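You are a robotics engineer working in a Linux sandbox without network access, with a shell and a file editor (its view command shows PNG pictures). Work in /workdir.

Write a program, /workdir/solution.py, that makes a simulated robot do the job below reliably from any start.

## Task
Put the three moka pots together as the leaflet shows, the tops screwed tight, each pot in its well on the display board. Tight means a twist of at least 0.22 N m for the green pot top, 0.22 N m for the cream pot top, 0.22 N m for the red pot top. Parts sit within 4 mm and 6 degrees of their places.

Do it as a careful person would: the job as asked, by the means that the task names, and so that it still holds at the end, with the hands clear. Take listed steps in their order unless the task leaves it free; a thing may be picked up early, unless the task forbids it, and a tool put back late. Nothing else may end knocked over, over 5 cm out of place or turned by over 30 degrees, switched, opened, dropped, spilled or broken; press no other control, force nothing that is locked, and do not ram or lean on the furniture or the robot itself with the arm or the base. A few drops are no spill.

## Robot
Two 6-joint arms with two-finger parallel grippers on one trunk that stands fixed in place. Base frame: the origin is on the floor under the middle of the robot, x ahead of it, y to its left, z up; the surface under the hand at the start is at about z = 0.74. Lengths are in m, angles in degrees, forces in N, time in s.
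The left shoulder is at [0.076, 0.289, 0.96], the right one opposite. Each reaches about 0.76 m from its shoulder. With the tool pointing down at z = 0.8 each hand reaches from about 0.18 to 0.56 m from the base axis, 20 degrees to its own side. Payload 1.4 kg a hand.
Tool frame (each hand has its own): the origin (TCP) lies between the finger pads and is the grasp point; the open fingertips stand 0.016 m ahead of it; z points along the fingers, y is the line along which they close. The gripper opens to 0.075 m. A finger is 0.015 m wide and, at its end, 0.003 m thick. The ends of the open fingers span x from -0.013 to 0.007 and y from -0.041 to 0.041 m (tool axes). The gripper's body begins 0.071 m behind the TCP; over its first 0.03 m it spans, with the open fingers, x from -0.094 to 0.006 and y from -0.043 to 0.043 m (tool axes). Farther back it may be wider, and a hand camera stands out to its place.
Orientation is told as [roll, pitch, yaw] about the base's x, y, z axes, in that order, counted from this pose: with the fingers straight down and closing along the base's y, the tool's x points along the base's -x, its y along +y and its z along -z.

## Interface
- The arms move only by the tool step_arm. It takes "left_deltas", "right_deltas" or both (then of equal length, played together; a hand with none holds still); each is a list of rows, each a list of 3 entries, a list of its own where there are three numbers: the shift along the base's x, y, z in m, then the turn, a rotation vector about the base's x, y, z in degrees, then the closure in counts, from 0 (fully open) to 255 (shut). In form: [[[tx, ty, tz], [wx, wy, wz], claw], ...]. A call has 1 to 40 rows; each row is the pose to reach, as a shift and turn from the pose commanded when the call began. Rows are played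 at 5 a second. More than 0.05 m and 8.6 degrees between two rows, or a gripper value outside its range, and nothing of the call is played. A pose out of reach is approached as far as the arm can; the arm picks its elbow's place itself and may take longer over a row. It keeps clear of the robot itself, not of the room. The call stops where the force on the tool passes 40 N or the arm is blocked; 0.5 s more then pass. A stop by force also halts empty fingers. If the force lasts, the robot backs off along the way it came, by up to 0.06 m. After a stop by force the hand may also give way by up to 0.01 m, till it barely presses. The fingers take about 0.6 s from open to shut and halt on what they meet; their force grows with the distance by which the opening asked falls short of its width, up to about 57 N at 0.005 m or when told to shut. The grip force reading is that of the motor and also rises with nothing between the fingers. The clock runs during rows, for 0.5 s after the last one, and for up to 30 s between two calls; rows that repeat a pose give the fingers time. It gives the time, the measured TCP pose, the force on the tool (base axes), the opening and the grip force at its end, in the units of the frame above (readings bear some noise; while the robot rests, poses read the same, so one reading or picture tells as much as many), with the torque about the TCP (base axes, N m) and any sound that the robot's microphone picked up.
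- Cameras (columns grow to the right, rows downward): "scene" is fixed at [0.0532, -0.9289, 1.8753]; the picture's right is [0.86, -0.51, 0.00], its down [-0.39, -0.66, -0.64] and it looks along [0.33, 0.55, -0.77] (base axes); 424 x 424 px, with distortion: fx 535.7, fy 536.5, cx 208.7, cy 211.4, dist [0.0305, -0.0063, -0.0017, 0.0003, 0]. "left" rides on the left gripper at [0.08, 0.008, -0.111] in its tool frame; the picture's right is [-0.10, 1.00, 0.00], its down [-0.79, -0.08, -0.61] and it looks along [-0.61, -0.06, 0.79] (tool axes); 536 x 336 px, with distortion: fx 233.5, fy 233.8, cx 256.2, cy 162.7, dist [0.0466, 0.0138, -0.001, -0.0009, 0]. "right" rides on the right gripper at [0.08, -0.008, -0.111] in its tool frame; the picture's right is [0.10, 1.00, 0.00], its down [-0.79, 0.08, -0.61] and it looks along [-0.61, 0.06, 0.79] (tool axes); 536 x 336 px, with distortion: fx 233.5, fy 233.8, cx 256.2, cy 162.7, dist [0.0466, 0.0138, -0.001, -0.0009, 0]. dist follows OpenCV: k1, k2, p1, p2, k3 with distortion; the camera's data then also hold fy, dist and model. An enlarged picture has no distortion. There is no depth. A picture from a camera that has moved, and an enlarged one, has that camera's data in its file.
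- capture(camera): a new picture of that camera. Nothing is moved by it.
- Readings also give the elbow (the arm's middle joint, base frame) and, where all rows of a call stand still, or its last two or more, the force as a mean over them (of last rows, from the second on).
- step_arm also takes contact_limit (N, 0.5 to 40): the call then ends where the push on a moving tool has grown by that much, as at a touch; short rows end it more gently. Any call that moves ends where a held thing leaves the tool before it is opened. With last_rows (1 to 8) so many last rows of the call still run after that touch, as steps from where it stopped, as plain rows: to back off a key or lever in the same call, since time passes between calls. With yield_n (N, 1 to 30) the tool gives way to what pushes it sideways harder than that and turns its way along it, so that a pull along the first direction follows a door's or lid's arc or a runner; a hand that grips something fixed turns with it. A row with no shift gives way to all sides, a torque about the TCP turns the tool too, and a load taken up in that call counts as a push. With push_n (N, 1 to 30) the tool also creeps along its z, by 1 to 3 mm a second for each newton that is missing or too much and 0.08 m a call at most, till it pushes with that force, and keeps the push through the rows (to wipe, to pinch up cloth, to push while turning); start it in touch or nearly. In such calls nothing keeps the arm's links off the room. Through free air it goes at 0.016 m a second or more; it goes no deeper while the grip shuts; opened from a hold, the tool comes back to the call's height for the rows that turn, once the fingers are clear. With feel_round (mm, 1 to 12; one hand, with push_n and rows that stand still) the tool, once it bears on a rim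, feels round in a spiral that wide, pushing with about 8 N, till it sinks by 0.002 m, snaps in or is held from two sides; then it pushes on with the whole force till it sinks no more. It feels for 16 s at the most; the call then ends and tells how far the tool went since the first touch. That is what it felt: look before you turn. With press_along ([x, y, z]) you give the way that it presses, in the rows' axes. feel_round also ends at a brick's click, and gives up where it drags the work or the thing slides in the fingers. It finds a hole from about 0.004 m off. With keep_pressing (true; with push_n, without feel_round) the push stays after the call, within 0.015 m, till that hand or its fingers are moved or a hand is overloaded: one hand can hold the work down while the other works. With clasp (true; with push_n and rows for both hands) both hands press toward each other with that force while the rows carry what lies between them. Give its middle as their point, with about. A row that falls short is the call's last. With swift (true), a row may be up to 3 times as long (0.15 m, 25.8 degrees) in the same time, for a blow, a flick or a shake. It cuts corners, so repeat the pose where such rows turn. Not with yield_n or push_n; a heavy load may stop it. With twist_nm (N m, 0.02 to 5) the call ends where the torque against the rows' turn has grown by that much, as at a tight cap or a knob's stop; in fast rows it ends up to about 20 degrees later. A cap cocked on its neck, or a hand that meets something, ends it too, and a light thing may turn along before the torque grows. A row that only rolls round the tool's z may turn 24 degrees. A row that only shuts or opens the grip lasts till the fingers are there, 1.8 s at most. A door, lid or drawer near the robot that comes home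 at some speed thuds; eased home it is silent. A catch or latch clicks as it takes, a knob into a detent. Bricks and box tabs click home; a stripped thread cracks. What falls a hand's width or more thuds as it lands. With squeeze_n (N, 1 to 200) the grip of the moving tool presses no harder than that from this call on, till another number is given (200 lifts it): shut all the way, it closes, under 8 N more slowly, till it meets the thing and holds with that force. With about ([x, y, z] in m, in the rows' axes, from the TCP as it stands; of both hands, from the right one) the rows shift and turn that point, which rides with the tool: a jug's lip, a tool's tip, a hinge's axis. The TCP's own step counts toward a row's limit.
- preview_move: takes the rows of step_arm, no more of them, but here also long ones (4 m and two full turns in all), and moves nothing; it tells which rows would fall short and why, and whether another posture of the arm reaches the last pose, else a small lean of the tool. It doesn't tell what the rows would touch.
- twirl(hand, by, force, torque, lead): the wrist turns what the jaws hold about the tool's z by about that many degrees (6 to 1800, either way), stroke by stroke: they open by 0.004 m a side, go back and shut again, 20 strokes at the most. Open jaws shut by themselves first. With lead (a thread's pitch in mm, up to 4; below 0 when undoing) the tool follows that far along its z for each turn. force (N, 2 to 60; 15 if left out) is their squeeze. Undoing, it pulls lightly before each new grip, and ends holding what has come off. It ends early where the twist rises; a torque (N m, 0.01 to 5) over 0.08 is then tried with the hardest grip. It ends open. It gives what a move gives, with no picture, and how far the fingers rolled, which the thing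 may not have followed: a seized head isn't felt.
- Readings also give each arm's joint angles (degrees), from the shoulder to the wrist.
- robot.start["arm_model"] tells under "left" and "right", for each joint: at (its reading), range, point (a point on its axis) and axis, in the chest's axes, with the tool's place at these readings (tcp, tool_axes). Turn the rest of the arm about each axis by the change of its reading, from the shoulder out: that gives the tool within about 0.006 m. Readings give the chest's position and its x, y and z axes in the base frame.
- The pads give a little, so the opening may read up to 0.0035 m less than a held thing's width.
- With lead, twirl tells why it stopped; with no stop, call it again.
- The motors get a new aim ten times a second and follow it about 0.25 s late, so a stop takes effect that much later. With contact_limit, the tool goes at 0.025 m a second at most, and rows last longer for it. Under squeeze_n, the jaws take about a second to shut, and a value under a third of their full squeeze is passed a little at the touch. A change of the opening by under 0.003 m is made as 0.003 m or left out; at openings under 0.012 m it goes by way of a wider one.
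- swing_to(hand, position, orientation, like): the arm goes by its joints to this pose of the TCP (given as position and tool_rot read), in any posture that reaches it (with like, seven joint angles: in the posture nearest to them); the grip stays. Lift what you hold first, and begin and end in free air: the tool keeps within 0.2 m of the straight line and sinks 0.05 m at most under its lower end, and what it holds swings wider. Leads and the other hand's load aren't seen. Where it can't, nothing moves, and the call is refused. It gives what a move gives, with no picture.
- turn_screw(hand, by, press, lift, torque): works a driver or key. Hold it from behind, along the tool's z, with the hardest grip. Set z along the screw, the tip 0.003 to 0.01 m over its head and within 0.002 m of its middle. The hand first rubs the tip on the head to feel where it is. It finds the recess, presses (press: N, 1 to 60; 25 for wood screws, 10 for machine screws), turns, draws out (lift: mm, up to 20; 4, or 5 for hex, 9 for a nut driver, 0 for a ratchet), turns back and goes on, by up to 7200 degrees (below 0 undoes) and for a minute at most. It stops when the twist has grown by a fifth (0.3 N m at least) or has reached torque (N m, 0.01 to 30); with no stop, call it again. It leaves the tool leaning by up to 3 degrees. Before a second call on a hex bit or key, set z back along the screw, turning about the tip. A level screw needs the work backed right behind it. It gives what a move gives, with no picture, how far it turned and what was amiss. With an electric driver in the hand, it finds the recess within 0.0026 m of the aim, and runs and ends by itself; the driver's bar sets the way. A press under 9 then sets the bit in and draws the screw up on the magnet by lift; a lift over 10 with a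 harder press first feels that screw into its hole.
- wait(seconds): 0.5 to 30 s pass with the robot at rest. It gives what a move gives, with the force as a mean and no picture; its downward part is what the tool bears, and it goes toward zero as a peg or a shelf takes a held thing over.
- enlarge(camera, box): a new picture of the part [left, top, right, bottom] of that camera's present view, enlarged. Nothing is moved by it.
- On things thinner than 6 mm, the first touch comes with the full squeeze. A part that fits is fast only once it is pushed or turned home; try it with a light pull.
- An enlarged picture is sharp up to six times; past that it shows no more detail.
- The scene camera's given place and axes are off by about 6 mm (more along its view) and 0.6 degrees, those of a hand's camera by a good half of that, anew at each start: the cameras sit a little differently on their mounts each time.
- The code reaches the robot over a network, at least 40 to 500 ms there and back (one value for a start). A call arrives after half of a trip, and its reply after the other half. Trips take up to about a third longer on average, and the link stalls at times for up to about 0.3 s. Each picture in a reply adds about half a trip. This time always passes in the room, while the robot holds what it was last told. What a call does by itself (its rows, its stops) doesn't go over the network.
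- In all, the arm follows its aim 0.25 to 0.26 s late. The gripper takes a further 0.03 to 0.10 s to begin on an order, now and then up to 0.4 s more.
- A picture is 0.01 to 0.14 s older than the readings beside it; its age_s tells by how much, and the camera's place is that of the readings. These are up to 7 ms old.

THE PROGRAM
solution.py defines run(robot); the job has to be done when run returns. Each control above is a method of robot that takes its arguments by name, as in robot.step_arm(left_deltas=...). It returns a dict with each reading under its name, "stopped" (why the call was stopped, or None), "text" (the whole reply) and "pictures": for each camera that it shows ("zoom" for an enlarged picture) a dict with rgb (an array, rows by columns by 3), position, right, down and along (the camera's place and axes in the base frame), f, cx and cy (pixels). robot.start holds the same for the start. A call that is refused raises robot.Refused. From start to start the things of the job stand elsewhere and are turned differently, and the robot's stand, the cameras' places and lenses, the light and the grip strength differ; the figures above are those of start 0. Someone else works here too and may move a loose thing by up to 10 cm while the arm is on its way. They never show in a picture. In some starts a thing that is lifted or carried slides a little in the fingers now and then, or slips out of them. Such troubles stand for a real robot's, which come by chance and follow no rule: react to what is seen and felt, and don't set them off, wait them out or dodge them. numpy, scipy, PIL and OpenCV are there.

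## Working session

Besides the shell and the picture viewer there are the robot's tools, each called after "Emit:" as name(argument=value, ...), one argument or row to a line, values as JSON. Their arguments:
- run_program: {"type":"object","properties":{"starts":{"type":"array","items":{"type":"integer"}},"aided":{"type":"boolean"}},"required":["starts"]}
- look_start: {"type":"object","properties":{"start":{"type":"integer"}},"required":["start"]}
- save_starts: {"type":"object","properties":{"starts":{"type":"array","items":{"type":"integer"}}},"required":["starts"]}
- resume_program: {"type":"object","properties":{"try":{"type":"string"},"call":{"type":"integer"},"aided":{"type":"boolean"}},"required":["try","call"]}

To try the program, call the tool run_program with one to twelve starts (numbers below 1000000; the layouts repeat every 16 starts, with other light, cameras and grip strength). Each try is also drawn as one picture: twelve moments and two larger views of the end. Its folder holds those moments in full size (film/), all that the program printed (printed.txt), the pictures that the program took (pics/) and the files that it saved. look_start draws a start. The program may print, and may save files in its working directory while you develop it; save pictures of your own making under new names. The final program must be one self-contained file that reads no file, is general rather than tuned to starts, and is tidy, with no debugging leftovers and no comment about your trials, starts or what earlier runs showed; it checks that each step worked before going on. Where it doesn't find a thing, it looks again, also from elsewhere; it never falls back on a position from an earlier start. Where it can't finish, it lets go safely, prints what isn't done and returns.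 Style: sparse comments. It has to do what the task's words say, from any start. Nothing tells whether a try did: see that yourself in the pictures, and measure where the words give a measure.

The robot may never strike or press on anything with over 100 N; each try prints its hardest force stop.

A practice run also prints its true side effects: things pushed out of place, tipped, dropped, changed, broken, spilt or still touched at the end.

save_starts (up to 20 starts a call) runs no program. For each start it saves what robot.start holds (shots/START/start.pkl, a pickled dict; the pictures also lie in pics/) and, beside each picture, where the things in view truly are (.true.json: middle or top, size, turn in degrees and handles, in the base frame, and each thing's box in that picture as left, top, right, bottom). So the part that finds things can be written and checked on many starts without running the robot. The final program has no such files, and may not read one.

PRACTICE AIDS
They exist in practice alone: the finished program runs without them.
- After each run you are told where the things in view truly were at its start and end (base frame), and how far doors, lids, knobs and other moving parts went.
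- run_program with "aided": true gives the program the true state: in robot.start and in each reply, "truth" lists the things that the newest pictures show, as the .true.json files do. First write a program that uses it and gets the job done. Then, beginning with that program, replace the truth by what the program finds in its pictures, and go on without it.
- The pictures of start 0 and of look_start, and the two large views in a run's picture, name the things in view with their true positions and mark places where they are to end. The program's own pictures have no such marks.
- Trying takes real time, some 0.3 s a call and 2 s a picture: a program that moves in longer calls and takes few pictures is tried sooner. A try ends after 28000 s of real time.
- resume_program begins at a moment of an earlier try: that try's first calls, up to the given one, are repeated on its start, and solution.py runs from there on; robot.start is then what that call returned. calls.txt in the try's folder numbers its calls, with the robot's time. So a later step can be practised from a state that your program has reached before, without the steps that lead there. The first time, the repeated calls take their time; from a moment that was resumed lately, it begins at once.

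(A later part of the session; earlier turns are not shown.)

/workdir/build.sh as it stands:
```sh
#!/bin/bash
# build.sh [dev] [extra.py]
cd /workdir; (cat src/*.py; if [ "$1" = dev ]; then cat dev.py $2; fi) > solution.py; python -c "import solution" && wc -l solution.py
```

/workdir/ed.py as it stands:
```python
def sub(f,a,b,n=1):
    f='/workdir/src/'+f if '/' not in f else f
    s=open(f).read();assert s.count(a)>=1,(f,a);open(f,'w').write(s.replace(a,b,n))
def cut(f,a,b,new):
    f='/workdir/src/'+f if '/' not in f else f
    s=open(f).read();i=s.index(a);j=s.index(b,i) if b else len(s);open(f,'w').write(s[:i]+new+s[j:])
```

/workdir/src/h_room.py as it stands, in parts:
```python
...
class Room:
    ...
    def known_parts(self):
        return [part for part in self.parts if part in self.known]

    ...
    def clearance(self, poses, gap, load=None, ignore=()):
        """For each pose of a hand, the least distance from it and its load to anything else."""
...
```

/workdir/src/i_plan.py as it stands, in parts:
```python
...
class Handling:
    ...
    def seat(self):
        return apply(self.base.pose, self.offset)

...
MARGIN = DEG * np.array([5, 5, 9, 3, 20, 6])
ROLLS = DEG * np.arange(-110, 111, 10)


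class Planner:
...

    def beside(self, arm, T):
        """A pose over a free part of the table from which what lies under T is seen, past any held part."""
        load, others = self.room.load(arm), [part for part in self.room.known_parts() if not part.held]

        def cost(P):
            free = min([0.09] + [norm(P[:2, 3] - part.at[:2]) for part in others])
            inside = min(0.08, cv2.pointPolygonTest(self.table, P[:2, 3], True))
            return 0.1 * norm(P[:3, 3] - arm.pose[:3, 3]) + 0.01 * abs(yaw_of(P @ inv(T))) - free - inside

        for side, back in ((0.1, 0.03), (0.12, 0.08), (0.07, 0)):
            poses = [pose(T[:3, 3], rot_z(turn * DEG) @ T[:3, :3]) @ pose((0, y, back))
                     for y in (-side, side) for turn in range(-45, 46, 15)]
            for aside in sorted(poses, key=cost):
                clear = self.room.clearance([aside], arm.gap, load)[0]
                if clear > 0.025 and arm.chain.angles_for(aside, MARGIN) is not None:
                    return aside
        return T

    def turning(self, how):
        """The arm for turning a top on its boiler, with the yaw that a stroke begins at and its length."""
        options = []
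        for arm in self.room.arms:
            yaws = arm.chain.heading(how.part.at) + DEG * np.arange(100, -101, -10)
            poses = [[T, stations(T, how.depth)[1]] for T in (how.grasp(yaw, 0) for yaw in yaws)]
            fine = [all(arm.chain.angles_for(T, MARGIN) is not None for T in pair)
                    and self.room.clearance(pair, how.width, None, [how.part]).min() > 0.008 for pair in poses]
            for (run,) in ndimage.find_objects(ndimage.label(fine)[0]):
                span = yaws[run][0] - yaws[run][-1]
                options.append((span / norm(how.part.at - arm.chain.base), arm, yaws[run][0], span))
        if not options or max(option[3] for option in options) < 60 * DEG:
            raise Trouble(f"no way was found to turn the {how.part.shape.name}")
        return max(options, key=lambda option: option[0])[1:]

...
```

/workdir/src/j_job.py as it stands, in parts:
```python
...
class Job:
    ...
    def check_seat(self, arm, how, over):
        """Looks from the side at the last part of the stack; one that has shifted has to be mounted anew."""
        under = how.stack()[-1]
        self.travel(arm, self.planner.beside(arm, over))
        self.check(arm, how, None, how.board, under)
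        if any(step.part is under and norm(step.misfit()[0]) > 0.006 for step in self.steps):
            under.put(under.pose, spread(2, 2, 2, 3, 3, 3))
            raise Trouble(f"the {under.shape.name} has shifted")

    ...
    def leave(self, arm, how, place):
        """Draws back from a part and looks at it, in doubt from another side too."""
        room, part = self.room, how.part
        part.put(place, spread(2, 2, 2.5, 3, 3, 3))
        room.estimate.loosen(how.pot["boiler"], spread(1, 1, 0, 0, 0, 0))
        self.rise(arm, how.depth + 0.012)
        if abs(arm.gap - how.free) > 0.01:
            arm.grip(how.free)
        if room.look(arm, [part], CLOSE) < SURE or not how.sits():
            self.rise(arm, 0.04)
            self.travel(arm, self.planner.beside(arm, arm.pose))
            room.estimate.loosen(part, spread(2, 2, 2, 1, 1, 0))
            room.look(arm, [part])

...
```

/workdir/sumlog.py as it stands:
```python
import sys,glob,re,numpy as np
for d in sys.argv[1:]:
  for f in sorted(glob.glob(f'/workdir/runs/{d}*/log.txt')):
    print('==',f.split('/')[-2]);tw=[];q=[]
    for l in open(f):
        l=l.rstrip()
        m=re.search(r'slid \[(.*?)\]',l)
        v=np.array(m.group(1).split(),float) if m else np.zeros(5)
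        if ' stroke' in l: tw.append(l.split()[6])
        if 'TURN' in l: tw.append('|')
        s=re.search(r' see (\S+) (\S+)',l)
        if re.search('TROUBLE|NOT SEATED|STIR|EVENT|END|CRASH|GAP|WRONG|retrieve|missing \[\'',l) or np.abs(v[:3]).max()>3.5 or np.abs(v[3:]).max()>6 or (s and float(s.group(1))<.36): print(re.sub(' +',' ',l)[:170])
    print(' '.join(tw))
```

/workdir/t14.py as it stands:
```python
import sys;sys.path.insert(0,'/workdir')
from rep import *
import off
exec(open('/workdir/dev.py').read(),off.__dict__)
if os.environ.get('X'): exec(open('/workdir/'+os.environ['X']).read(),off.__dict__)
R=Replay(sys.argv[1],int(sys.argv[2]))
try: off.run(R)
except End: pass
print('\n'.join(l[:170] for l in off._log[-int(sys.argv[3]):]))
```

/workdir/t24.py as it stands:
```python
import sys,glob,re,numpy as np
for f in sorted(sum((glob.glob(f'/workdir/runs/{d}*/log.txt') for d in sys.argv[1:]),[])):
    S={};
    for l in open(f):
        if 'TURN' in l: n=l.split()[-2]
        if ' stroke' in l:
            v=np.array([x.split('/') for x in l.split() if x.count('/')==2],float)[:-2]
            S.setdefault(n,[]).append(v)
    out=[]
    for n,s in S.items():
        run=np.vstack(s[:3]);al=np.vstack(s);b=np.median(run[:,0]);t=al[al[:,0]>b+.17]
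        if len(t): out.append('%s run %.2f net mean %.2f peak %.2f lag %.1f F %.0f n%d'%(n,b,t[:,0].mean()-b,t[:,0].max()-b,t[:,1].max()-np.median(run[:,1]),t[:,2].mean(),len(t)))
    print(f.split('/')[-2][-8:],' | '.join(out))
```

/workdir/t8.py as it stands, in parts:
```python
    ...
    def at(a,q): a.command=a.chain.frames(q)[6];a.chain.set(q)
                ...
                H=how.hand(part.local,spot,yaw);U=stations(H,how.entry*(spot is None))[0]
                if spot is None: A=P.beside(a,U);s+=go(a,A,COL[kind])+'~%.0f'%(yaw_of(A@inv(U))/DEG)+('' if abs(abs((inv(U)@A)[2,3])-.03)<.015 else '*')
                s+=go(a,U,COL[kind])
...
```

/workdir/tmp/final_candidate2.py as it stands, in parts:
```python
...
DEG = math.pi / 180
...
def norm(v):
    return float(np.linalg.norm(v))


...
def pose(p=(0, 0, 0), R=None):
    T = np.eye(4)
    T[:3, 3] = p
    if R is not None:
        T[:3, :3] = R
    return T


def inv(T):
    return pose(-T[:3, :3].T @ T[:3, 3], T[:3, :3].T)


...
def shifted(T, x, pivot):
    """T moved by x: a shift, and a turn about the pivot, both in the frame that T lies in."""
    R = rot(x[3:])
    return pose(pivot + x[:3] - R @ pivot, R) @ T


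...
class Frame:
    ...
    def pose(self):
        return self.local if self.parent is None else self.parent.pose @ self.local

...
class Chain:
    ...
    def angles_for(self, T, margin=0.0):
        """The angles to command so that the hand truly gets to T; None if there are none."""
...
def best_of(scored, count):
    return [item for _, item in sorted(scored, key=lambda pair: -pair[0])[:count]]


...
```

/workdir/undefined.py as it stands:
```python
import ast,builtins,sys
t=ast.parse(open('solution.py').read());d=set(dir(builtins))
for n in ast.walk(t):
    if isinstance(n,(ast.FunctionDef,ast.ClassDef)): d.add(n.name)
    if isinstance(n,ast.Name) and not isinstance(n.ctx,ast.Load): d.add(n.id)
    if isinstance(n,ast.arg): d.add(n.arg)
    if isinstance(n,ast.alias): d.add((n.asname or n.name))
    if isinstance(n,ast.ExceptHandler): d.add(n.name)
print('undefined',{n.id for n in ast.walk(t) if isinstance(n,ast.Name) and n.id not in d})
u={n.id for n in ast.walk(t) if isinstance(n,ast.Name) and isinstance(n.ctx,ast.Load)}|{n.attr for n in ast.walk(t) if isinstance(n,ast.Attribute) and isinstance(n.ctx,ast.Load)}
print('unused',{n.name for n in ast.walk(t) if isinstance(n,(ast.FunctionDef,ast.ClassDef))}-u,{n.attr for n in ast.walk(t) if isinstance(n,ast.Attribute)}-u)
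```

View /workdir/tmp/a.png

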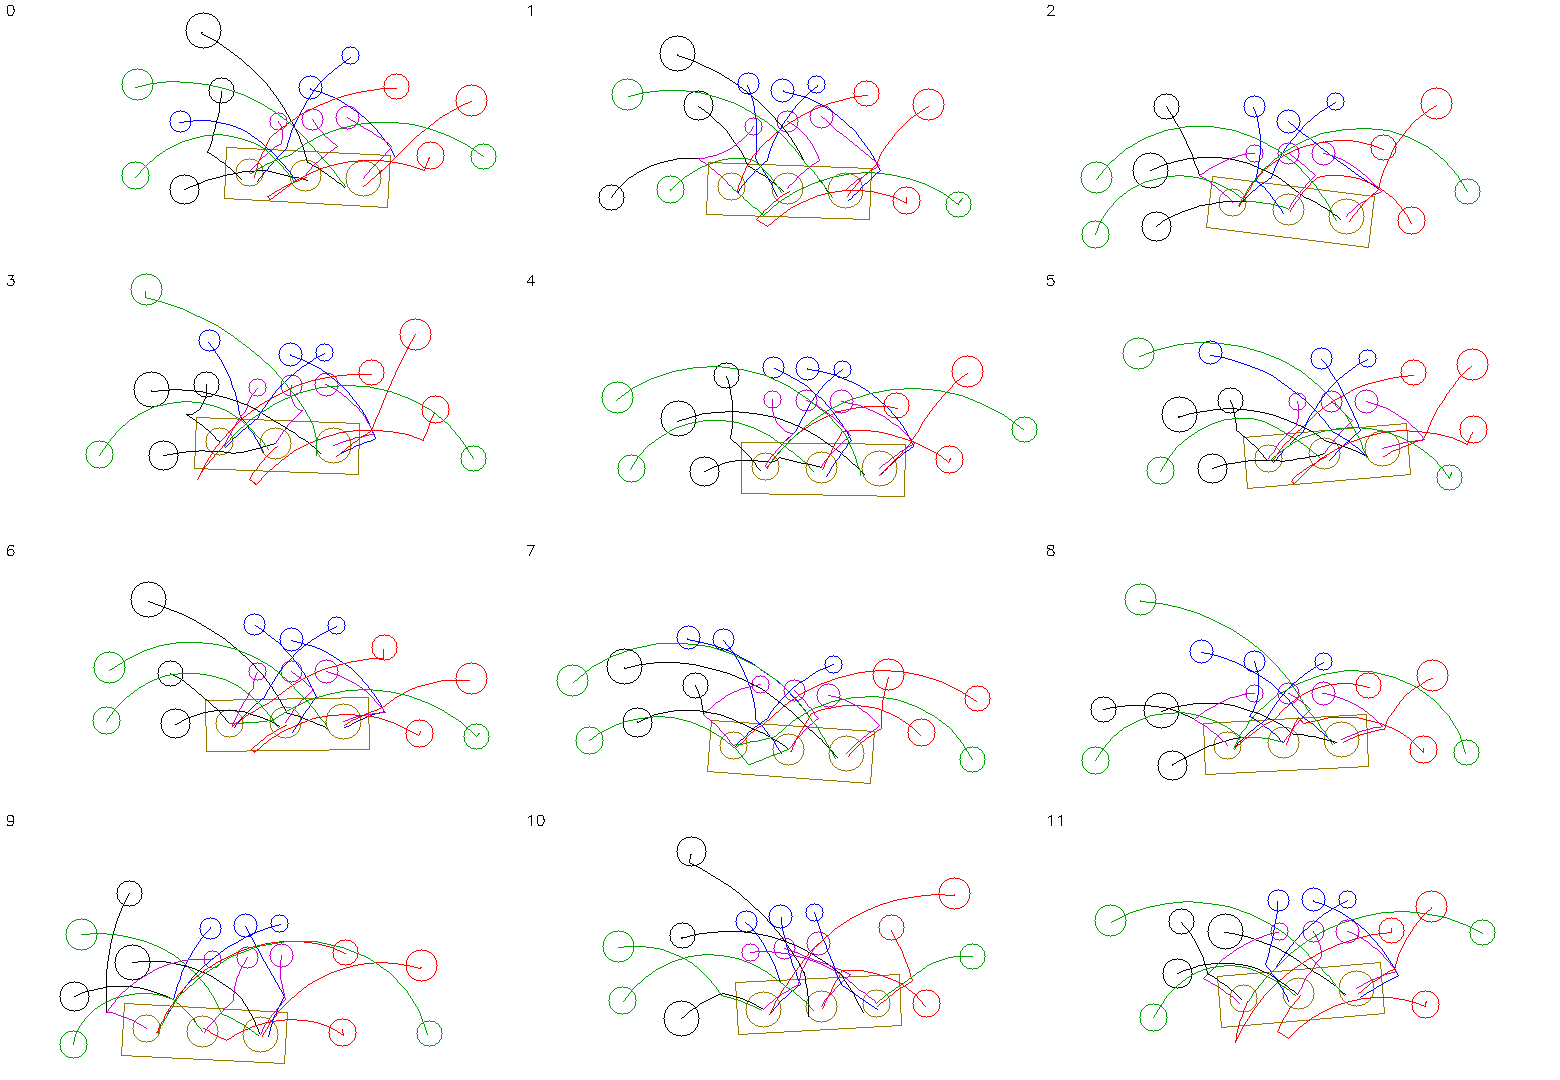

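```bash
cd /workdir && cat > tmp/e.py <<'E'
from ed import *
cut('i_plan.py','    def beside(self, arm, T):','    def turning(self, how):','''    def beside(self, arm, T, point):
        """A pose over a free part of the table from which a point under T is seen, past any held part."""
        load, others = self.room.load(arm), [part for part in self.room.known_parts() if not part.held]
        options = []
        for (rank, (side, back)), sign, turn in itertools.product(enumerate(ASIDE), (-1, 1), range(-45, 46, 15)):
            P = shifted(T, (0, 0, 0, 0, 0, turn * DEG), point) @ pose((0, sign * side, back))
            free = min([0.09] + [norm(P[:2, 3] - part.at[:2]) for part in others])
            inside = min(0.08, cv2.pointPolygonTest(self.table, P[:2, 3], True))
            effort = 0.025 * rank + 0.0002 * abs(turn) + 0.1 * norm(P[:3, 3] - arm.pose[:3, 3])
            options.append((free + inside - effort, P))
        return next((P for P in best_of(options, len(options)) if self.room.clearance([P], arm.gap, load)[0] > 0.025
                     and arm.chain.angles_for(P, MARGIN) is not None), T)

''')
sub('i_plan.py','''ROLLS = DEG * np.arange(-110, 111, 10)
''','''ROLLS = DEG * np.arange(-110, 111, 10)
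ASIDE = ((0.1, 0.03), (0.12, 0.08), (0.07, 0))
''')
sub('j_job.py','self.planner.beside(arm, over)','self.planner.beside(arm, over, how.seat())')
sub('j_job.py','self.planner.beside(arm, arm.pose)','self.planner.beside(arm, arm.pose, part.at)')
sub('/workdir/t8.py',"A=P.beside(a,U);","A=P.beside(a,U,how.seat());")
sub('/workdir/t8.py',"('' if abs(abs((inv(U)@A)[2,3])-.03)<.015 else '*')","{3:'',8:'^',0:'_'}[round((A[2,3]-U[2,3])/U[2,2]*100)]+'!SAME'*(A is U)")
E
PYTHONPATH=. python tmp/e.py; OMP_NUM_THREADS=1 python t8.py $(seq 0 15) | grep -o "^[0-9]* \|[^ ]*[!_^][^ ]*\|FAIL [a-z ]*" | tr '\n' ' '
```

```text
0  t1:R0/0~30_ 1  t1:R0/0~15_ 2  3  t1:R0/0~15_ t0:R10/3~-30^ 4  5  t1:R0/0~15_ 6  t1:R0/0~30_ 7  8  t1:R0/0~15_ t0:R15/2~-15^ 9  t1:R0/9~0_!SAME 10  11  t0:R10/6~-30^ 12  t1:R0/2~-0_ 13  14  t0:R25/3~0^ 15  t0:R30/0~0^ l1:L0/4~45_ 
```

View /workdir/tmp/a.png

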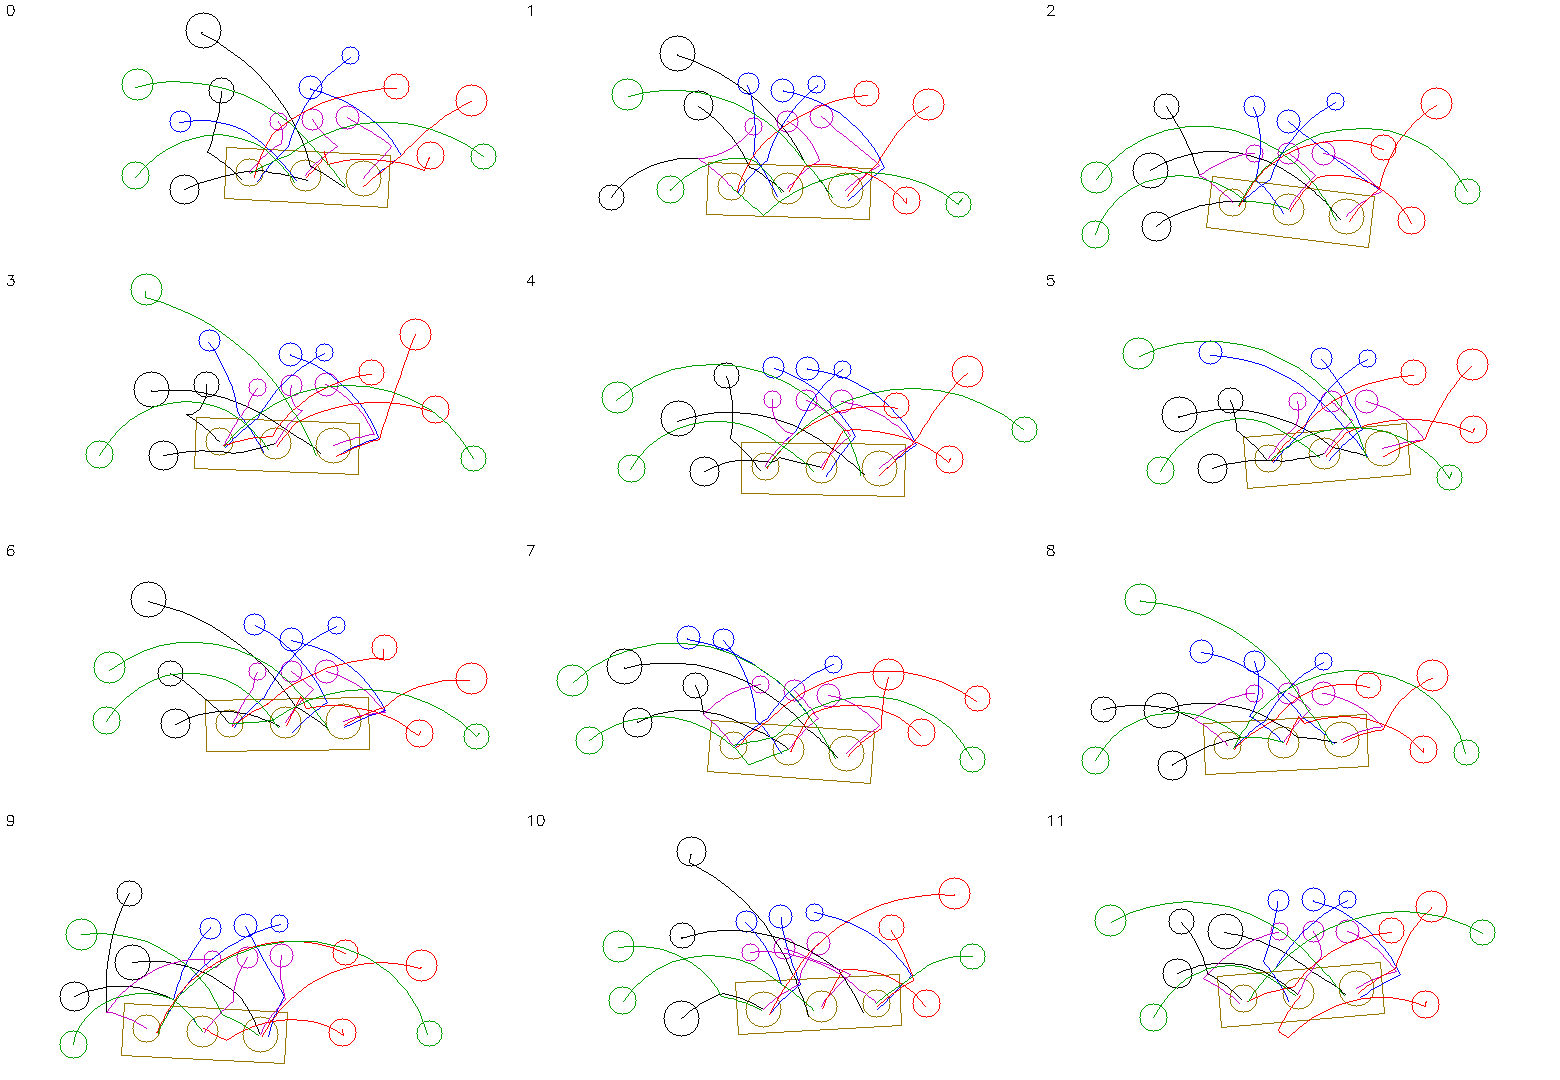

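```bash
cd /workdir && ./build.sh && python undefined.py; awk 'length>120' solution.py; ./build.sh dev && OMP_NUM_THREADS=1 timeout 550 python t14.py 039_start154 129 6
```

```text
1918 solution.py
undefined set()
unused set() set()
2027 solution.py
medium boiler: the fingers missed the medium boiler
small plate: stopped in row 10 (right hand): the held thing left the tool; the commanded pose is now the measured one
small plate: the hand did not get to the small plate
~~~~~^^^^^^^^^^^^^^^^^
  File "<string>", line 38, in g
  File "/workdir/src/h_room.py", line 122, in look
    shot = Shot(arm.picture(box), arm.camera)
                ~~~~~~~~~~~^^^^^
  File "/workdir/src/f_arm.py", line 45, in picture
    view = self.camera.picture(box)
  File "/workdir/src/e_camera.py", line 20, in picture
    return View(self.robot.capture(camera=self.name)["pictures"][self.name])
                ~~~~~~~~~~~~~~~~~~~~~~~~~~~~~~~~~~~~~~~~~~~~~~~~^^^^^^^^^^^
KeyError: 'right'

#300 p96 t414   creep miss [-2.1  0.9  0.8] r lag [ 3.4 -7.8  0.5] 100.0 F [-1.8 -1.8  9.7] Tz 0.06 gap 64.9
#300 p96 t414 TROUBLE in pick the hand did not get to the small plate
#300 p96 t414 RECOVER
#302 p96 t420 PICK small plate right tilt 0 yaw -67 cost 23
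#304 p97 t422 CRASH Traceback (most recent call last):
  File "<string>", line 106, in run
  File "/workdir/src/j_job.py", line 359, in run
    stage()
    ~~~~~^^
  File
#304 p97 t422 END cpu 103 []
```

Emit:
run_program(
  starts=[155,156,157,158,159,160],
)

```text
start 155: the program ran to its end; ended at 1382 s after 734 calls; force stops 0; side effects: none; picture: runs/040_start155/film.png
truly, at the start (base frame, m): beech display board middle [0.337, -0.049, 0.749], turned -85.0 degrees; small boiler middle [0.507, 0.229, 0.766], turned -8.0 degrees; small coffee funnel middle [0.559, -0.157, 0.768], turned -90.0 degrees; small filter plate middle [0.484, 0.002, 0.762], turned -90.0 degrees; green pot lid middle [0.482, -0.472, 0.754], turned 108.0 degrees; medium boiler middle [0.387, 0.238, 0.77], turned -82.0 degrees; medium coffee funnel middle [0.558, 0.003, 0.772], turned -90.0 degrees; medium filter plate middle [0.485, -0.078, 0.762], turned -90.0 degrees; cream pot lid middle [0.285, 0.294, 0.754], turned -115.0 degrees; large boiler middle [0.486, 0.127, 0.774], turned -102.0 degrees; large coffee funnel middle [0.559, -0.077, 0.776], turned -90.0 degrees; large filter plate middle [0.485, -0.158, 0.762], turned -90.0 degrees; red pot lid middle [0.511, 0.394, 0.754], turned 125.0 degrees; green pot top middle [0.498, -0.261, 0.773], turned -15.0 degrees; cream pot top middle [0.307, -0.333, 0.777], turned 147.0 degrees; red pot top middle [0.555, -0.352, 0.781], turned 1.0 degrees
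truly, at the end (base frame, m): beech display board middle [0.336, -0.049, 0.749], turned -85.0 degrees; small boiler middle [0.328, 0.086, 0.778], turned -116.0 degrees; green pot lid middle [0.328, 0.085, 0.869], turned -176.0 degrees; medium boiler middle [0.34, -0.044, 0.782], turned -2.0 degrees; cream pot lid middle [0.34, -0.045, 0.885], turned 86.0 degrees; large boiler middle [0.351, -0.178, 0.786], turned 143.0 degrees; red pot lid middle [0.352, -0.179, 0.901], turned 55.0 degrees; green pot top middle [0.329, 0.075, 0.827], turned -86.0 degrees; cream pot top middle [0.341, -0.055, 0.839], turned -86.0 degrees; red pot top middle [0.352, -0.189, 0.851], turned -83.0 degrees
large boiler: stopped in row 4 (left hand): the held thing left the tool; the commanded pose is now the measured one
all three pots are put together

start 156: the program ran to its end; ended at 1046 s after 659 calls; force stops 0; side effects: none; picture: runs/040_start156/film.png
truly, at the start (base frame, m): beech display board middle [0.249, 0.039, 0.749], turned -88.0 degrees; small boiler middle [0.594, 0.347, 0.766], turned -159.0 degrees; small coffee funnel middle [0.505, 0.03, 0.762], turned 1.0 degrees; small filter plate middle [0.388, 0.115, 0.762], turned -80.0 degrees; green pot lid middle [0.328, -0.33, 0.754], turned 0.0 degrees; medium boiler middle [0.261, 0.323, 0.77], turned -170.0 degrees; medium coffee funnel middle [0.461, 0.128, 0.772], turned -80.0 degrees; medium filter plate middle [0.401, 0.036, 0.762], turned -80.0 degrees; cream pot lid middle [0.269, 0.434, 0.754], turned 111.0 degrees; large boiler middle [0.373, 0.311, 0.774], turned -78.0 degrees; large coffee funnel middle [0.483, 0.223, 0.77], turned 174.0 degrees; large filter plate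 middle [0.415, -0.043, 0.762], turned -80.0 degrees; red pot lid middle [0.47, 0.509, 0.754], turned 9.0 degrees; green pot top middle [0.484, -0.19, 0.773], turned 0.0 degrees; cream pot top middle [0.302, -0.217, 0.777], turned 7.0 degrees; red pot top middle [0.546, -0.322, 0.781], turned -59.0 degrees
truly, at the end (base frame, m): beech display board middle [0.248, 0.039, 0.749], turned -88.0 degrees; small boiler middle [0.247, 0.175, 0.778], turned 19.0 degrees; green pot lid middle [0.248, 0.177, 0.869], turned 85.0 degrees; medium boiler middle [0.252, 0.045, 0.782], turned -45.0 degrees; cream pot lid middle [0.252, 0.045, 0.885], turned 16.0 degrees; large boiler middle [0.257, -0.091, 0.786], turned 132.0 degrees; red pot lid middle [0.258, -0.09, 0.901], turned -80.0 degrees; green pot top middle [0.247, 0.165, 0.827], turned -90.0 degrees; cream pot top middle [0.252, 0.035, 0.839], turned -90.0 degrees; red pot top middle [0.258, -0.102, 0.851], turned -86.0 degrees
all three pots are put together

start 157: the program ran to its end; ended at 995 s after 639 calls; force stops 0; side effects: none; picture: runs/040_start157/film.png
truly, at the start (base frame, m): beech display board middle [0.304, -0.13, 0.749], turned -92.0 degrees; small boiler middle [0.555, 0.16, 0.766], turned 80.0 degrees; small coffee funnel middle [0.516, -0.172, 0.768], turned -95.0 degrees; small filter plate middle [0.455, -0.007, 0.762], turned -95.0 degrees; green pot lid middle [0.309, -0.518, 0.754], turned -84.0 degrees; medium boiler middle [0.302, 0.351, 0.77], turned 175.0 degrees; medium coffee funnel middle [0.568, -0.015, 0.766], turned 95.0 degrees; medium filter plate middle [0.448, -0.087, 0.762], turned -95.0 degrees; cream pot lid middle [0.3, 0.158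, 0.754], turned 82.0 degrees; large boiler middle [0.43, 0.16, 0.774], turned 80.0 degrees; large coffee funnel middle [0.522, -0.093, 0.776], turned -95.0 degrees; large filter plate middle [0.442, -0.167, 0.762], turned -95.0 degrees; red pot lid middle [0.46, 0.355, 0.754], turned 143.0 degrees; green pot top middle [0.509, -0.321, 0.773], turned 10.0 degrees; cream pot top middle [0.291, -0.391, 0.777], turned 7.0 degrees; red pot top middle [0.558, -0.452, 0.781], turned -26.0 degrees
truly, at the end (base frame, m): beech display board middle [0.303, -0.13, 0.749], turned -92.0 degrees; small boiler middle [0.312, 0.004, 0.778], turned -74.0 degrees; green pot lid middle [0.312, 0.004, 0.869], turned 10.0 degrees; medium boiler middle [0.308, -0.125, 0.782], turned 73.0 degrees; cream pot lid middle [0.307, -0.125, 0.885], turned 56.0 degrees; large boiler middle [0.304, -0.261, 0.786], turned -34.0 degrees; red pot lid middle [0.306, -0.261, 0.901], turned 68.0 degrees; green pot top middle [0.311, -0.007, 0.827], turned -93.0 degrees; cream pot top middle [0.308, -0.136, 0.839], turned -91.0 degrees; red pot top middle [0.304, -0.272, 0.851], turned -91.0 degrees
all three pots are put together

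start 158: the program ran to its end; ended at 1055 s after 622 calls; force stops 0; side effects: none; picture: runs/040_start158/film.png
truly, at the start (base frame, m): beech display board middle [0.334, 0.032, 0.749], turned -87.0 degrees; small boiler middle [0.613, 0.284, 0.766], turned 103.0 degrees; small coffee funnel middle [0.516, -0.372, 0.762], turned 166.0 degrees; small filter plate middle [0.461, 0.11, 0.762], turned -90.0 degrees; green pot lid middle [0.271, -0.387, 0.754], turned -79.0 degrees; medium boiler middle [0.474, 0.481, 0.77], turned -16.0 degrees; medium coffee funnel middle [0.564, 0.13, 0.766], turned -149.0 degrees; medium filter plate middle [0.461, 0.03, 0.762], turned -90.0 degrees; cream pot lid middle [0.255, 0.34, 0.754], turned 97.0 degrees; large boiler middle [0.364, 0.325, 0.774], turned 76.0 degrees; large coffee funnel middle [0.504, 0.256, 0.77], turned -176.0 degrees; large filter plate middle [0.461, -0.05, 0.762], turned -90.0 degrees; red pot lid middle [0.309, 0.546, 0.754], turned -135.0 degrees; green pot top middle [0.526, -0.245, 0.773], turned 72.0 degrees; cream pot top middle [0.253, -0.255, 0.777], turned -93.0 degrees; red pot top middle [0.386, -0.242, 0.781], turned 7.0 degrees
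truly, at the end (base frame, m): beech display board middle [0.333, 0.032, 0.749], turned -87.0 degrees; small boiler middle [0.33, 0.168, 0.778], turned -110.0 degrees; green pot lid middle [0.33, 0.166, 0.869], turned 44.0 degrees; medium boiler middle [0.339, 0.038, 0.782], turned 18.0 degrees; cream pot lid middle [0.338, 0.039, 0.885], turned 3.0 degrees; large boiler middle [0.344, -0.096, 0.786], turned 172.0 degrees; red pot lid middle [0.344, -0.097, 0.901], turned 127.0 degrees; green pot top middle [0.331, 0.157, 0.827], turned -88.0 degrees; cream pot top middle [0.34, 0.028, 0.839], turned -86.0 degrees; red pot top middle [0.345, -0.107, 0.851], turned -87.0 degrees
all three pots are put together

start 159: the program ran to its end; ended at 1030 s after 611 calls; force stops 0; side effects: none; picture: runs/040_start159/film.png
truly, at the start (base frame, m): beech display board middle [0.346, 0.034, 0.749], turned -88.0 degrees; small boiler middle [0.552, 0.227, 0.766], turned -169.0 degrees; small coffee funnel middle [0.55, -0.044, 0.768], turned -95.0 degrees; small filter plate middle [0.49, 0.121, 0.762], turned -95.0 degrees; green pot lid middle [0.456, -0.385, 0.754], turned -158.0 degrees; medium boiler middle [0.339, 0.324, 0.77], turned -23.0 degrees; medium coffee funnel middle [0.564, 0.115, 0.772], turned -95.0 degrees; medium filter plate middle [0.484, 0.042, 0.762], turned -95.0 degrees; cream pot lid middle [0.313, 0.488, 0.754], turned 21.0 degrees; large boiler middle [0.451, 0.312, 0.774], turned 7.0 degrees; large coffee funnel middle [0.557, 0.035, 0.776], turned -95.0 degrees; large filter plate middle [0.477, -0.038, 0.762], turned -95.0 degrees; red pot lid middle [0.62, 0.44, 0.754], turned 138.0 degrees; green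 pot top middle [0.397, -0.231, 0.773], turned -179.0 degrees; cream pot top middle [0.288, -0.323, 0.777], turned -177.0 degrees; red pot top middle [0.577, -0.287, 0.781], turned 177.0 degrees
truly, at the end (base frame, m): beech display board middle [0.345, 0.035, 0.749], turned -89.0 degrees; small boiler middle [0.347, 0.171, 0.778], turned -8.0 degrees; green pot lid middle [0.348, 0.171, 0.869], turned -87.0 degrees; medium boiler middle [0.35, 0.04, 0.782], turned -5.0 degrees; cream pot lid middle [0.349, 0.041, 0.885], turned -55.0 degrees; large boiler middle [0.353, -0.094, 0.786], turned 46.0 degrees; red pot lid middle [0.353, -0.094, 0.901], turned 72.0 degrees; green pot top middle [0.347, 0.16, 0.827], turned -90.0 degrees; cream pot top middle [0.351, 0.03, 0.839], turned -88.0 degrees; red pot top middle [0.354, -0.105, 0.851], turned -86.0 degrees
all three pots are put together

start 160: the program ran to its end; ended at 982 s after 606 calls; force stops 0; side effects: none; picture: runs/040_start160/film.png
truly, at the start (base frame, m): beech display board middle [0.355, -0.156, 0.749], turned -93.0 degrees; small boiler middle [0.558, 0.042, 0.766], turned -31.0 degrees; small coffee funnel middle [0.638, -0.257, 0.762], turned -94.0 degrees; small filter plate middle [0.484, -0.089, 0.762], turned -87.0 degrees; green pot lid middle [0.403, -0.566, 0.754], turned 165.0 degrees; medium boiler middle [0.327, 0.13, 0.77], turned -156.0 degrees; medium coffee funnel middle [0.485, 0.139, 0.766], turned -80.0 degrees; medium filter plate middle [0.489, -0.169, 0.762], turned -87.0 degrees; cream pot lid middle [0.36, 0.243, 0.754], turned -81.0 degrees; large boiler middle [0.697, 0.085, 0.774], turned 73.0 degrees; large coffee funnel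 middle [0.563, -0.164, 0.776], turned -87.0 degrees; large filter plate middle [0.494, -0.249, 0.762], turned -87.0 degrees; red pot lid middle [0.571, 0.239, 0.754], turned -96.0 degrees; green pot top middle [0.576, -0.369, 0.773], turned -26.0 degrees; cream pot top middle [0.396, -0.447, 0.777], turned -156.0 degrees; red pot top middle [0.54, -0.53, 0.781], turned 58.0 degrees
truly, at the end (base frame, m): beech display board middle [0.353, -0.156, 0.749], turned -93.0 degrees; small boiler middle [0.366, -0.022, 0.778], turned -136.0 degrees; green pot lid middle [0.366, -0.023, 0.869], turned -115.0 degrees; medium boiler middle [0.36, -0.152, 0.782], turned -142.0 degrees; cream pot lid middle [0.359, -0.151, 0.885], turned -126.0 degrees; large boiler middle [0.35, -0.287, 0.786], turned -118.0 degrees; red pot lid middle [0.351, -0.288, 0.901], turned -132.0 degrees; green pot top middle [0.366, -0.033, 0.827], turned -92.0 degrees; cream pot top middle [0.359, -0.163, 0.839], turned -92.0 degrees; red pot top middle [0.349, -0.298, 0.851], turned -94.0 degrees
all three pots are put together
```

```bash
cd /workdir; python sumlog.py 040 | cut -c1-200; python t24.py 040 | tail -8; for s in 155 156 157 158 159 160; do grep -h "TROUBLE\|FIND\|retrieve\|identify\|NOT SEATED\|STIR\|EVENT [a-z]" runs/040_start$s/log.txt | cut -c1-130 | sed "s/^/$s /"; done
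```

```text
== 040_start155
#12 p10 t7 identify 1 missing ['red top'] [] median err
#46 p22 t103 EVENT {'stopped': 'stopped in row 4 (left hand): the held thing left the tool; the commanded pose is now the measured one', 'stopped in row 4 (left hand)': '
#46 p22 t103 TROUBLE in play stopped in row 4 (left hand): the held thing left the tool; the commanded pose is now the measured one
#65 p30 t126 retrieve True large boiler [ 478. 75.7 742.7] tilt 5.1 yaw -176
#675 p143 t1288 see 0.00 0.00 display board [337.2 -49.9 740.4] tilt 0.0 yaw -85
#734 p158 t1382 END cpu 263 []
| -0.00 0.01 0.04 0.24 0.34 0.42 | -0.01 -0.01 -0.00 0.24 0.33 0.35 0.40 | 0.09 | 0.08 0.03 0.08 0.24 0.26 0.26 0.26 0.28 0.33 | 0.26
== 040_start156
#14 p12 t6 identify 1 missing ['red top'] [] median err
#654 p146 t1036 STIR r lag [-0.2 0.3 0.3] 0.1 F [-2.8 -7.2 -1.7] Tz 0.00 gap 14.7
#659 p147 t1046 END cpu 116 []
| 0.08 0.08 0.09 0.23 0.42 0.51 | 0.04 0.08 0.04 0.22 0.40 0.42 0.38 | 0.15 | 0.04 0.07 0.03 0.20 0.28 0.30 0.36 | 0.16
== 040_start157
#18 p16 t8 identify 1 missing ['green top'] [] median err
#580 p132 t909 see 0.00 0.00 display board [ 290.6 -126.8 740.3] tilt 0.0 yaw -93
#639 p147 t995 END cpu 118 []
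| 0.03 0.06 0.03 0.38 0.50 | 0.09 0.10 0.09 0.27 0.44 0.45 0.39 | 0.03 0.05 0.01 0.20 0.22 0.30 0.37 | 0.00
== 040_start158
#18 p16 t6 identify 1 missing ['medium plate', 'large boiler'] [] median err
#354 p101 t560 STIR r lag [-1.2 0.8 9.5] -0.2 F [-4.6 -5. 11.6] Tz -0.03 gap 45.1
#622 p144 t1055 END cpu 112 []
| 0.07 0.07 0.05 0.31 0.38 | 0.01 0.04 0.02 0.26 0.40 0.37 | 0.07 0.08 0.04 0.25 0.37 0.33 0.36
== 040_start159
#16 p14 t7 identify 1 missing ['cream top'] [] median err
#552 p126 t942 see 0.00 0.00 display board [ 354. 17.5 740.5] tilt 0.0 yaw -89
#611 p141 t1030 END cpu 113 []
| 0.11 0.09 0.05 0.36 0.49 0.45 | 0.09 0.10 0.00 0.23 0.33 0.41 | 0.09 0.09 0.09 0.24 0.33 0.33
== 040_start160
#19 p17 t6 identify 1 missing ['green top'] [] median err
#548 p128 t903 see 0.00 0.00 display board [ 356.5 -158.6 740.2] tilt 0.0 yaw -94
#606 p143 t982 END cpu 116 []
| 0.08 0.02 0.04 0.28 0.50 | 0.09 0.08 0.07 0.31 0.38 0.45 | 0.09 0.06 0.08 0.27 0.32 0.37
start155 red run 0.06 net mean 0.38 peak 0.49 lag 3.2 F 20 n14 | cream run 0.05 net mean 0.34 peak 0.48 lag 2.8 F 22 n19 | green run 0.10 net mean 0.27 peak 0.36 lag 2.4 F 24 n33
start156 red run 0.09 net mean 0.39 peak 0.53 lag 2.8 F 20 n11 | cream run 0.08 net mean 0.35 peak 0.42 lag 2.6 F 22 n16 | green run 0.07 net mean 0.32 peak 0.51 lag 2.2 F 24 n15
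start157 red run 0.10 net mean 0.43 peak 0.48 lag 2.6 F 21 n3 | cream run 0.11 net mean 0.33 peak 0.44 lag 2.1 F 22 n16 | green run 0.06 net mean 0.31 peak 0.46 lag 2.5 F 24 n16
start158 red run 0.07 net mean 0.34 peak 0.40 lag 2.6 F 20 n4 | cream run 0.06 net mean 0.35 peak 0.38 lag 2.8 F 23 n9 | green run 0.07 net mean 0.31 peak 0.42 lag 2.4 F 24 n17
start159 red run 0.12 net mean 0.39 peak 0.51 lag 3.2 F 21 n9 | cream run 0.08 net mean 0.34 peak 0.41 lag 2.7 F 22 n10 | green run 0.08 net mean 0.30 peak 0.38 lag 2.2 F 24 n10
start160 red run 0.09 net mean 0.36 peak 0.54 lag 2.5 F 20 n5 | cream run 0.08 net mean 0.34 peak 0.49 lag 2.8 F 22 n10 | green run 0.10 net mean 0.30 peak 0.47 lag 2.9 F 24 n13
155 #12 p10 t7 identify 1 missing ['red top'] [] median err 
155 #33 p20 t51 identify 11 missing [] [] median err 
155 #33 p20 t51 identify 11 missing [] [] median err 
155 #46 p22 t103 TROUBLE in play stopped in row 4 (left hand): the held thing left the tool; the commanded pose is now the measured on
155 #48 p22 t106 FIND [ 457.5   17.6  740. ]
155 #65 p30 t126 retrieve True large boiler [ 478.    75.7  742.7] tilt 5.1 yaw -176
156 #14 p12 t6 identify 1 missing ['red top'] [] median err 
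156 #35 p22 t42 identify 11 missing [] [] median err 
156 #35 p22 t42 identify 11 missing [] [] median err 
156 #654 p146 t1036   STIR r lag [-0.2  0.3  0.3] 0.1 F [-2.8 -7.2 -1.7] Tz 0.00 gap 14.7
157 #18 p16 t8 identify 1 missing ['green top'] [] median err 
157 #40 p26 t45 identify 11 missing [] [] median err 
157 #40 p26 t45 identify 11 missing [] [] median err 
158 #18 p16 t6 identify 1 missing ['medium plate', 'large boiler'] [] median err 
158 #39 p26 t48 identify 11 missing [] [] median err 
158 #39 p26 t48 identify 11 missing [] [] median err 
158 #354 p101 t560   STIR r lag [-1.2  0.8  9.5] -0.2 F [-4.6 -5.  11.6] Tz -0.03 gap 45.1
159 #16 p14 t7 identify 1 missing ['cream top'] [] median err 
159 #38 p24 t51 identify 11 missing [] [] median err 
159 #38 p24 t51 identify 11 missing [] [] median err 
160 #19 p17 t6 identify 1 missing ['green top'] [] median err 
160 #40 p27 t43 identify 11 missing [] [] median err 
160 #40 p27 t43 identify 11 missing [] [] median err /workdir/sumlog.py:12: SyntaxWarning: invalid escape sequence '\['
  if re.search('TROUBLE|NOT SEATED|STIR|EVENT|END|CRASH|GAP|WRONG|retrieve|missing \[\'',l) or np.abs(v[:3]).max()>3.5 or np.abs(v[3:]).max()>6 or (s and float(s.group(1))<.36): print(re.sub(' +',' ',l)[:170])
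```

```bash
cd /workdir && grep -h -A1 "see 0.00 0.00" runs/040_*/log.txt runs/039_*/log.txt | grep -v "^--" | cut -c1-100; echo; grep -B8 -A6 STIR runs/040_start156/log.txt | cut -c1-150;  grep -A60 "TURN green" runs/040_start155/log.txt | grep "stroke\|TURN\|see" | cut -c1-170 | tail -18
```

```text
#675 p143 t1288   see 0.00 0.00 display board [337.2 -49.9 740.4] tilt 0.0 yaw -85 
#675 p143 t1288   see 0.62 0.81 red top [ 352.7 -178.6  810.1] tilt 0.1 yaw -83 
#580 p132 t909   see 0.00 0.00 display board [ 290.6 -126.8  740.3] tilt 0.0 yaw -93 
#580 p132 t909   see 0.74 0.76 red top [ 290.7 -257.1  809.9] tilt 0.1 yaw -92 
#552 p126 t942   see 0.00 0.00 display board [ 354.    17.5  740.5] tilt 0.0 yaw -89 
#552 p126 t942   see 0.72 0.87 red top [ 361.2 -111.8  810. ] tilt 0.4 yaw -87 
#548 p128 t903   see 0.00 0.00 display board [ 356.5 -158.6  740.2] tilt 0.0 yaw -94 
#548 p128 t903   see 0.72 0.74 red top [ 352.6 -289.   810.1] tilt 0.1 yaw -94 
#178 p68 t290   see 0.00 0.00 display board [ 344.7 -112.8  740.3] tilt 0.0 yaw -85 
#178 p68 t290   see 0.64 0.79 large boiler [ 360.8 -240.5  752.1] tilt 0.5 yaw -51 
#603 p148 t985   see 0.00 0.00 display board [ 344.5 -112.3  740.3] tilt 0.0 yaw -85 
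#603 p148 t985   see 0.68 0.78 red top [ 361.3 -241.2  809.9] tilt 0.4 yaw -83 
#596 p133 t914   see 0.00 0.00 display board [ 331.4 -110.5  740.2] tilt 0.0 yaw -89 
#596 p133 t914   see 0.71 0.79 red top [ 338.  -241.2  810. ] tilt 0.1 yaw -88 
#579 p133 t931   see 0.00 0.00 display board [284.3 -68.4 740.2] tilt 0.0 yaw -95 
#579 p133 t931   see 0.68 0.97 red top [ 278.  -198.5  809.7] tilt 0.0 yaw -94 
#533 p123 t917   see 0.00 0.00 display board [289.4 -19.1 740.3] tilt 0.0 yaw -87 
#533 p123 t917   see 0.67 0.91 red top [ 300.3 -149.8  810. ] tilt 0.2 yaw -87 

#643 p143 t1019   hold -1.3 r lag [ 0.3  0.5  0. ] -0.3 F [-0.1  0.7  0.3] Tz 0.00 gap 14.7
#644 p143 t1020  put None yaw 68
#646 p144 t1024   see 0.87 0.82 green lid [ 335.3  106.2  945.3] tilt 2.4 slid [-1.3  0.  -0.  -0.2 -2.4]
#646 p144 t1024   see 0.61 1.00 green top [ 250.8  167.6  793.6] tilt 0.3 yaw -90 
#648 p145 t1026   see 0.88 0.82 green lid [ 245.3  153.9  922.3] tilt 2.2 slid [-0.3 -0.1 -0.  -0.1 -0.3]
#651 p146 t1028   see 0.93 0.84 green lid [ 250.6  166.5  871.9] tilt 0.8 slid [-0.4 -0.   0.2 -0.2  0.1]
#652 p146 t1030   creep miss [-0.6 -0.9 -1.9] r lag [-1.1 -1.2 -1.9] 0.0 F [ 2.3  6.5  0.8] Tz 0.04 gap 14.7
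#653 p146 t1031   creep miss [ 0.   1.1  3.2] r lag [-1.  -0.2  1.4] 0.0 F [ 2.4  3.2  1.9] Tz 0.03 gap 14.7
#654 p146 t1036   STIR r lag [-0.2  0.3  0.3] 0.1 F [-2.8 -7.2 -1.7] Tz 0.00 gap 14.7
#657 p147 t1039   see 0.96 1.00 green lid [ 251.2  169.1  854.8] tilt 0.1 
#657 p147 t1039  seated green lid [-1.   0.2  0.3] 0.3 base green top [ 250.6  167.9  793.5] tilt 0.4 yaw -91
#657 p147 t1039  seated green lid [-1.   0.2  0.3] 0.3 base green top [ 250.6  167.9  793.5] tilt 0.4 yaw -91
#659 p147 t1046 END cpu 116 []
#675 p143 t1288   see 0.62 0.81 red top [ 352.7 -178.6  810.1] tilt 0.1 yaw -83 
#677 p144 t1290   see 0.79 0.88 red lid [ 336.8 -152.5  945.2] tilt 0.5 slid [-0.1 -0.3 -0.3 -0.1  0.1]
#680 p145 t1294   see 0.87 0.91 red lid [ 351.6 -176.6  903.6] tilt 0.7 slid [-0.1 -0.4 -0.3 -0.   0.1]
#685 p146 t1300   see 0.89 1.00 red lid [ 353.2 -178.4  887.7] tilt 0.1 
#689 p147 t1309   see 1.07 1.00 cream lid [ 285.1  292.9  740.3] tilt 0.0 
#692 p148 t1312   see 1.06 0.89 cream lid [ 285.1  292.9  740.3] tilt 0.0 
#699 p149 t1325   see 1.02 0.76 cream lid [ 309.4   49.3  966.7] tilt 0.6 slid [-0.7 -0.1  0.4 -0.2 -0.5]
#699 p149 t1325   see 0.67 1.00 cream top [341.7 -44.8 802. ] tilt 0.1 yaw -86 
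#701 p150 t1327   see 0.92 0.76 cream lid [342.1 -45.8 938.4] tilt 0.3 slid [-0.7 -0.1  0.6 -0.3 -0.1]
#704 p151 t1331   see 0.91 0.78 cream lid [341.7 -44.2 887.8] tilt 0.6 slid [-0.9 -0.1  0.4 -0.3 -0.7]
#709 p152 t1337   see 0.87 0.88 cream lid [340.8 -45.1 871. ] tilt 0.2 
#713 p153 t1349   see 0.84 1.00 green lid [ 485.2 -473.   740.1] tilt 0.0 
#716 p154 t1352   see 0.92 1.00 green lid [ 485.1 -472.8  740.2] tilt 0.0 
#722 p155 t1363   see 0.79 0.79 green lid [379.   -2.9 947.5] tilt 1.1 slid [ 1.3 -0.1  0.5  0.5  0.3]
#722 p155 t1363   see 0.58 1.00 green top [ 329.4   85.2  793.7] tilt 0.2 yaw -86 
#724 p156 t1365   see 0.84 0.78 green lid [ 322.3   74.3  920.1] tilt 0.8 slid [ 1.3  0.   0.1  0.5 -0.3]
#727 p157 t1368   see 0.87 0.82 green lid [ 329.2   84.5  872.3] tilt 0.2 slid [ 1.3  0.1  0.4  0.1 -0.1]
#732 p158 t1375   see 0.92 1.00 green lid [ 329.4   85.6  854.3] tilt 0.3 
```

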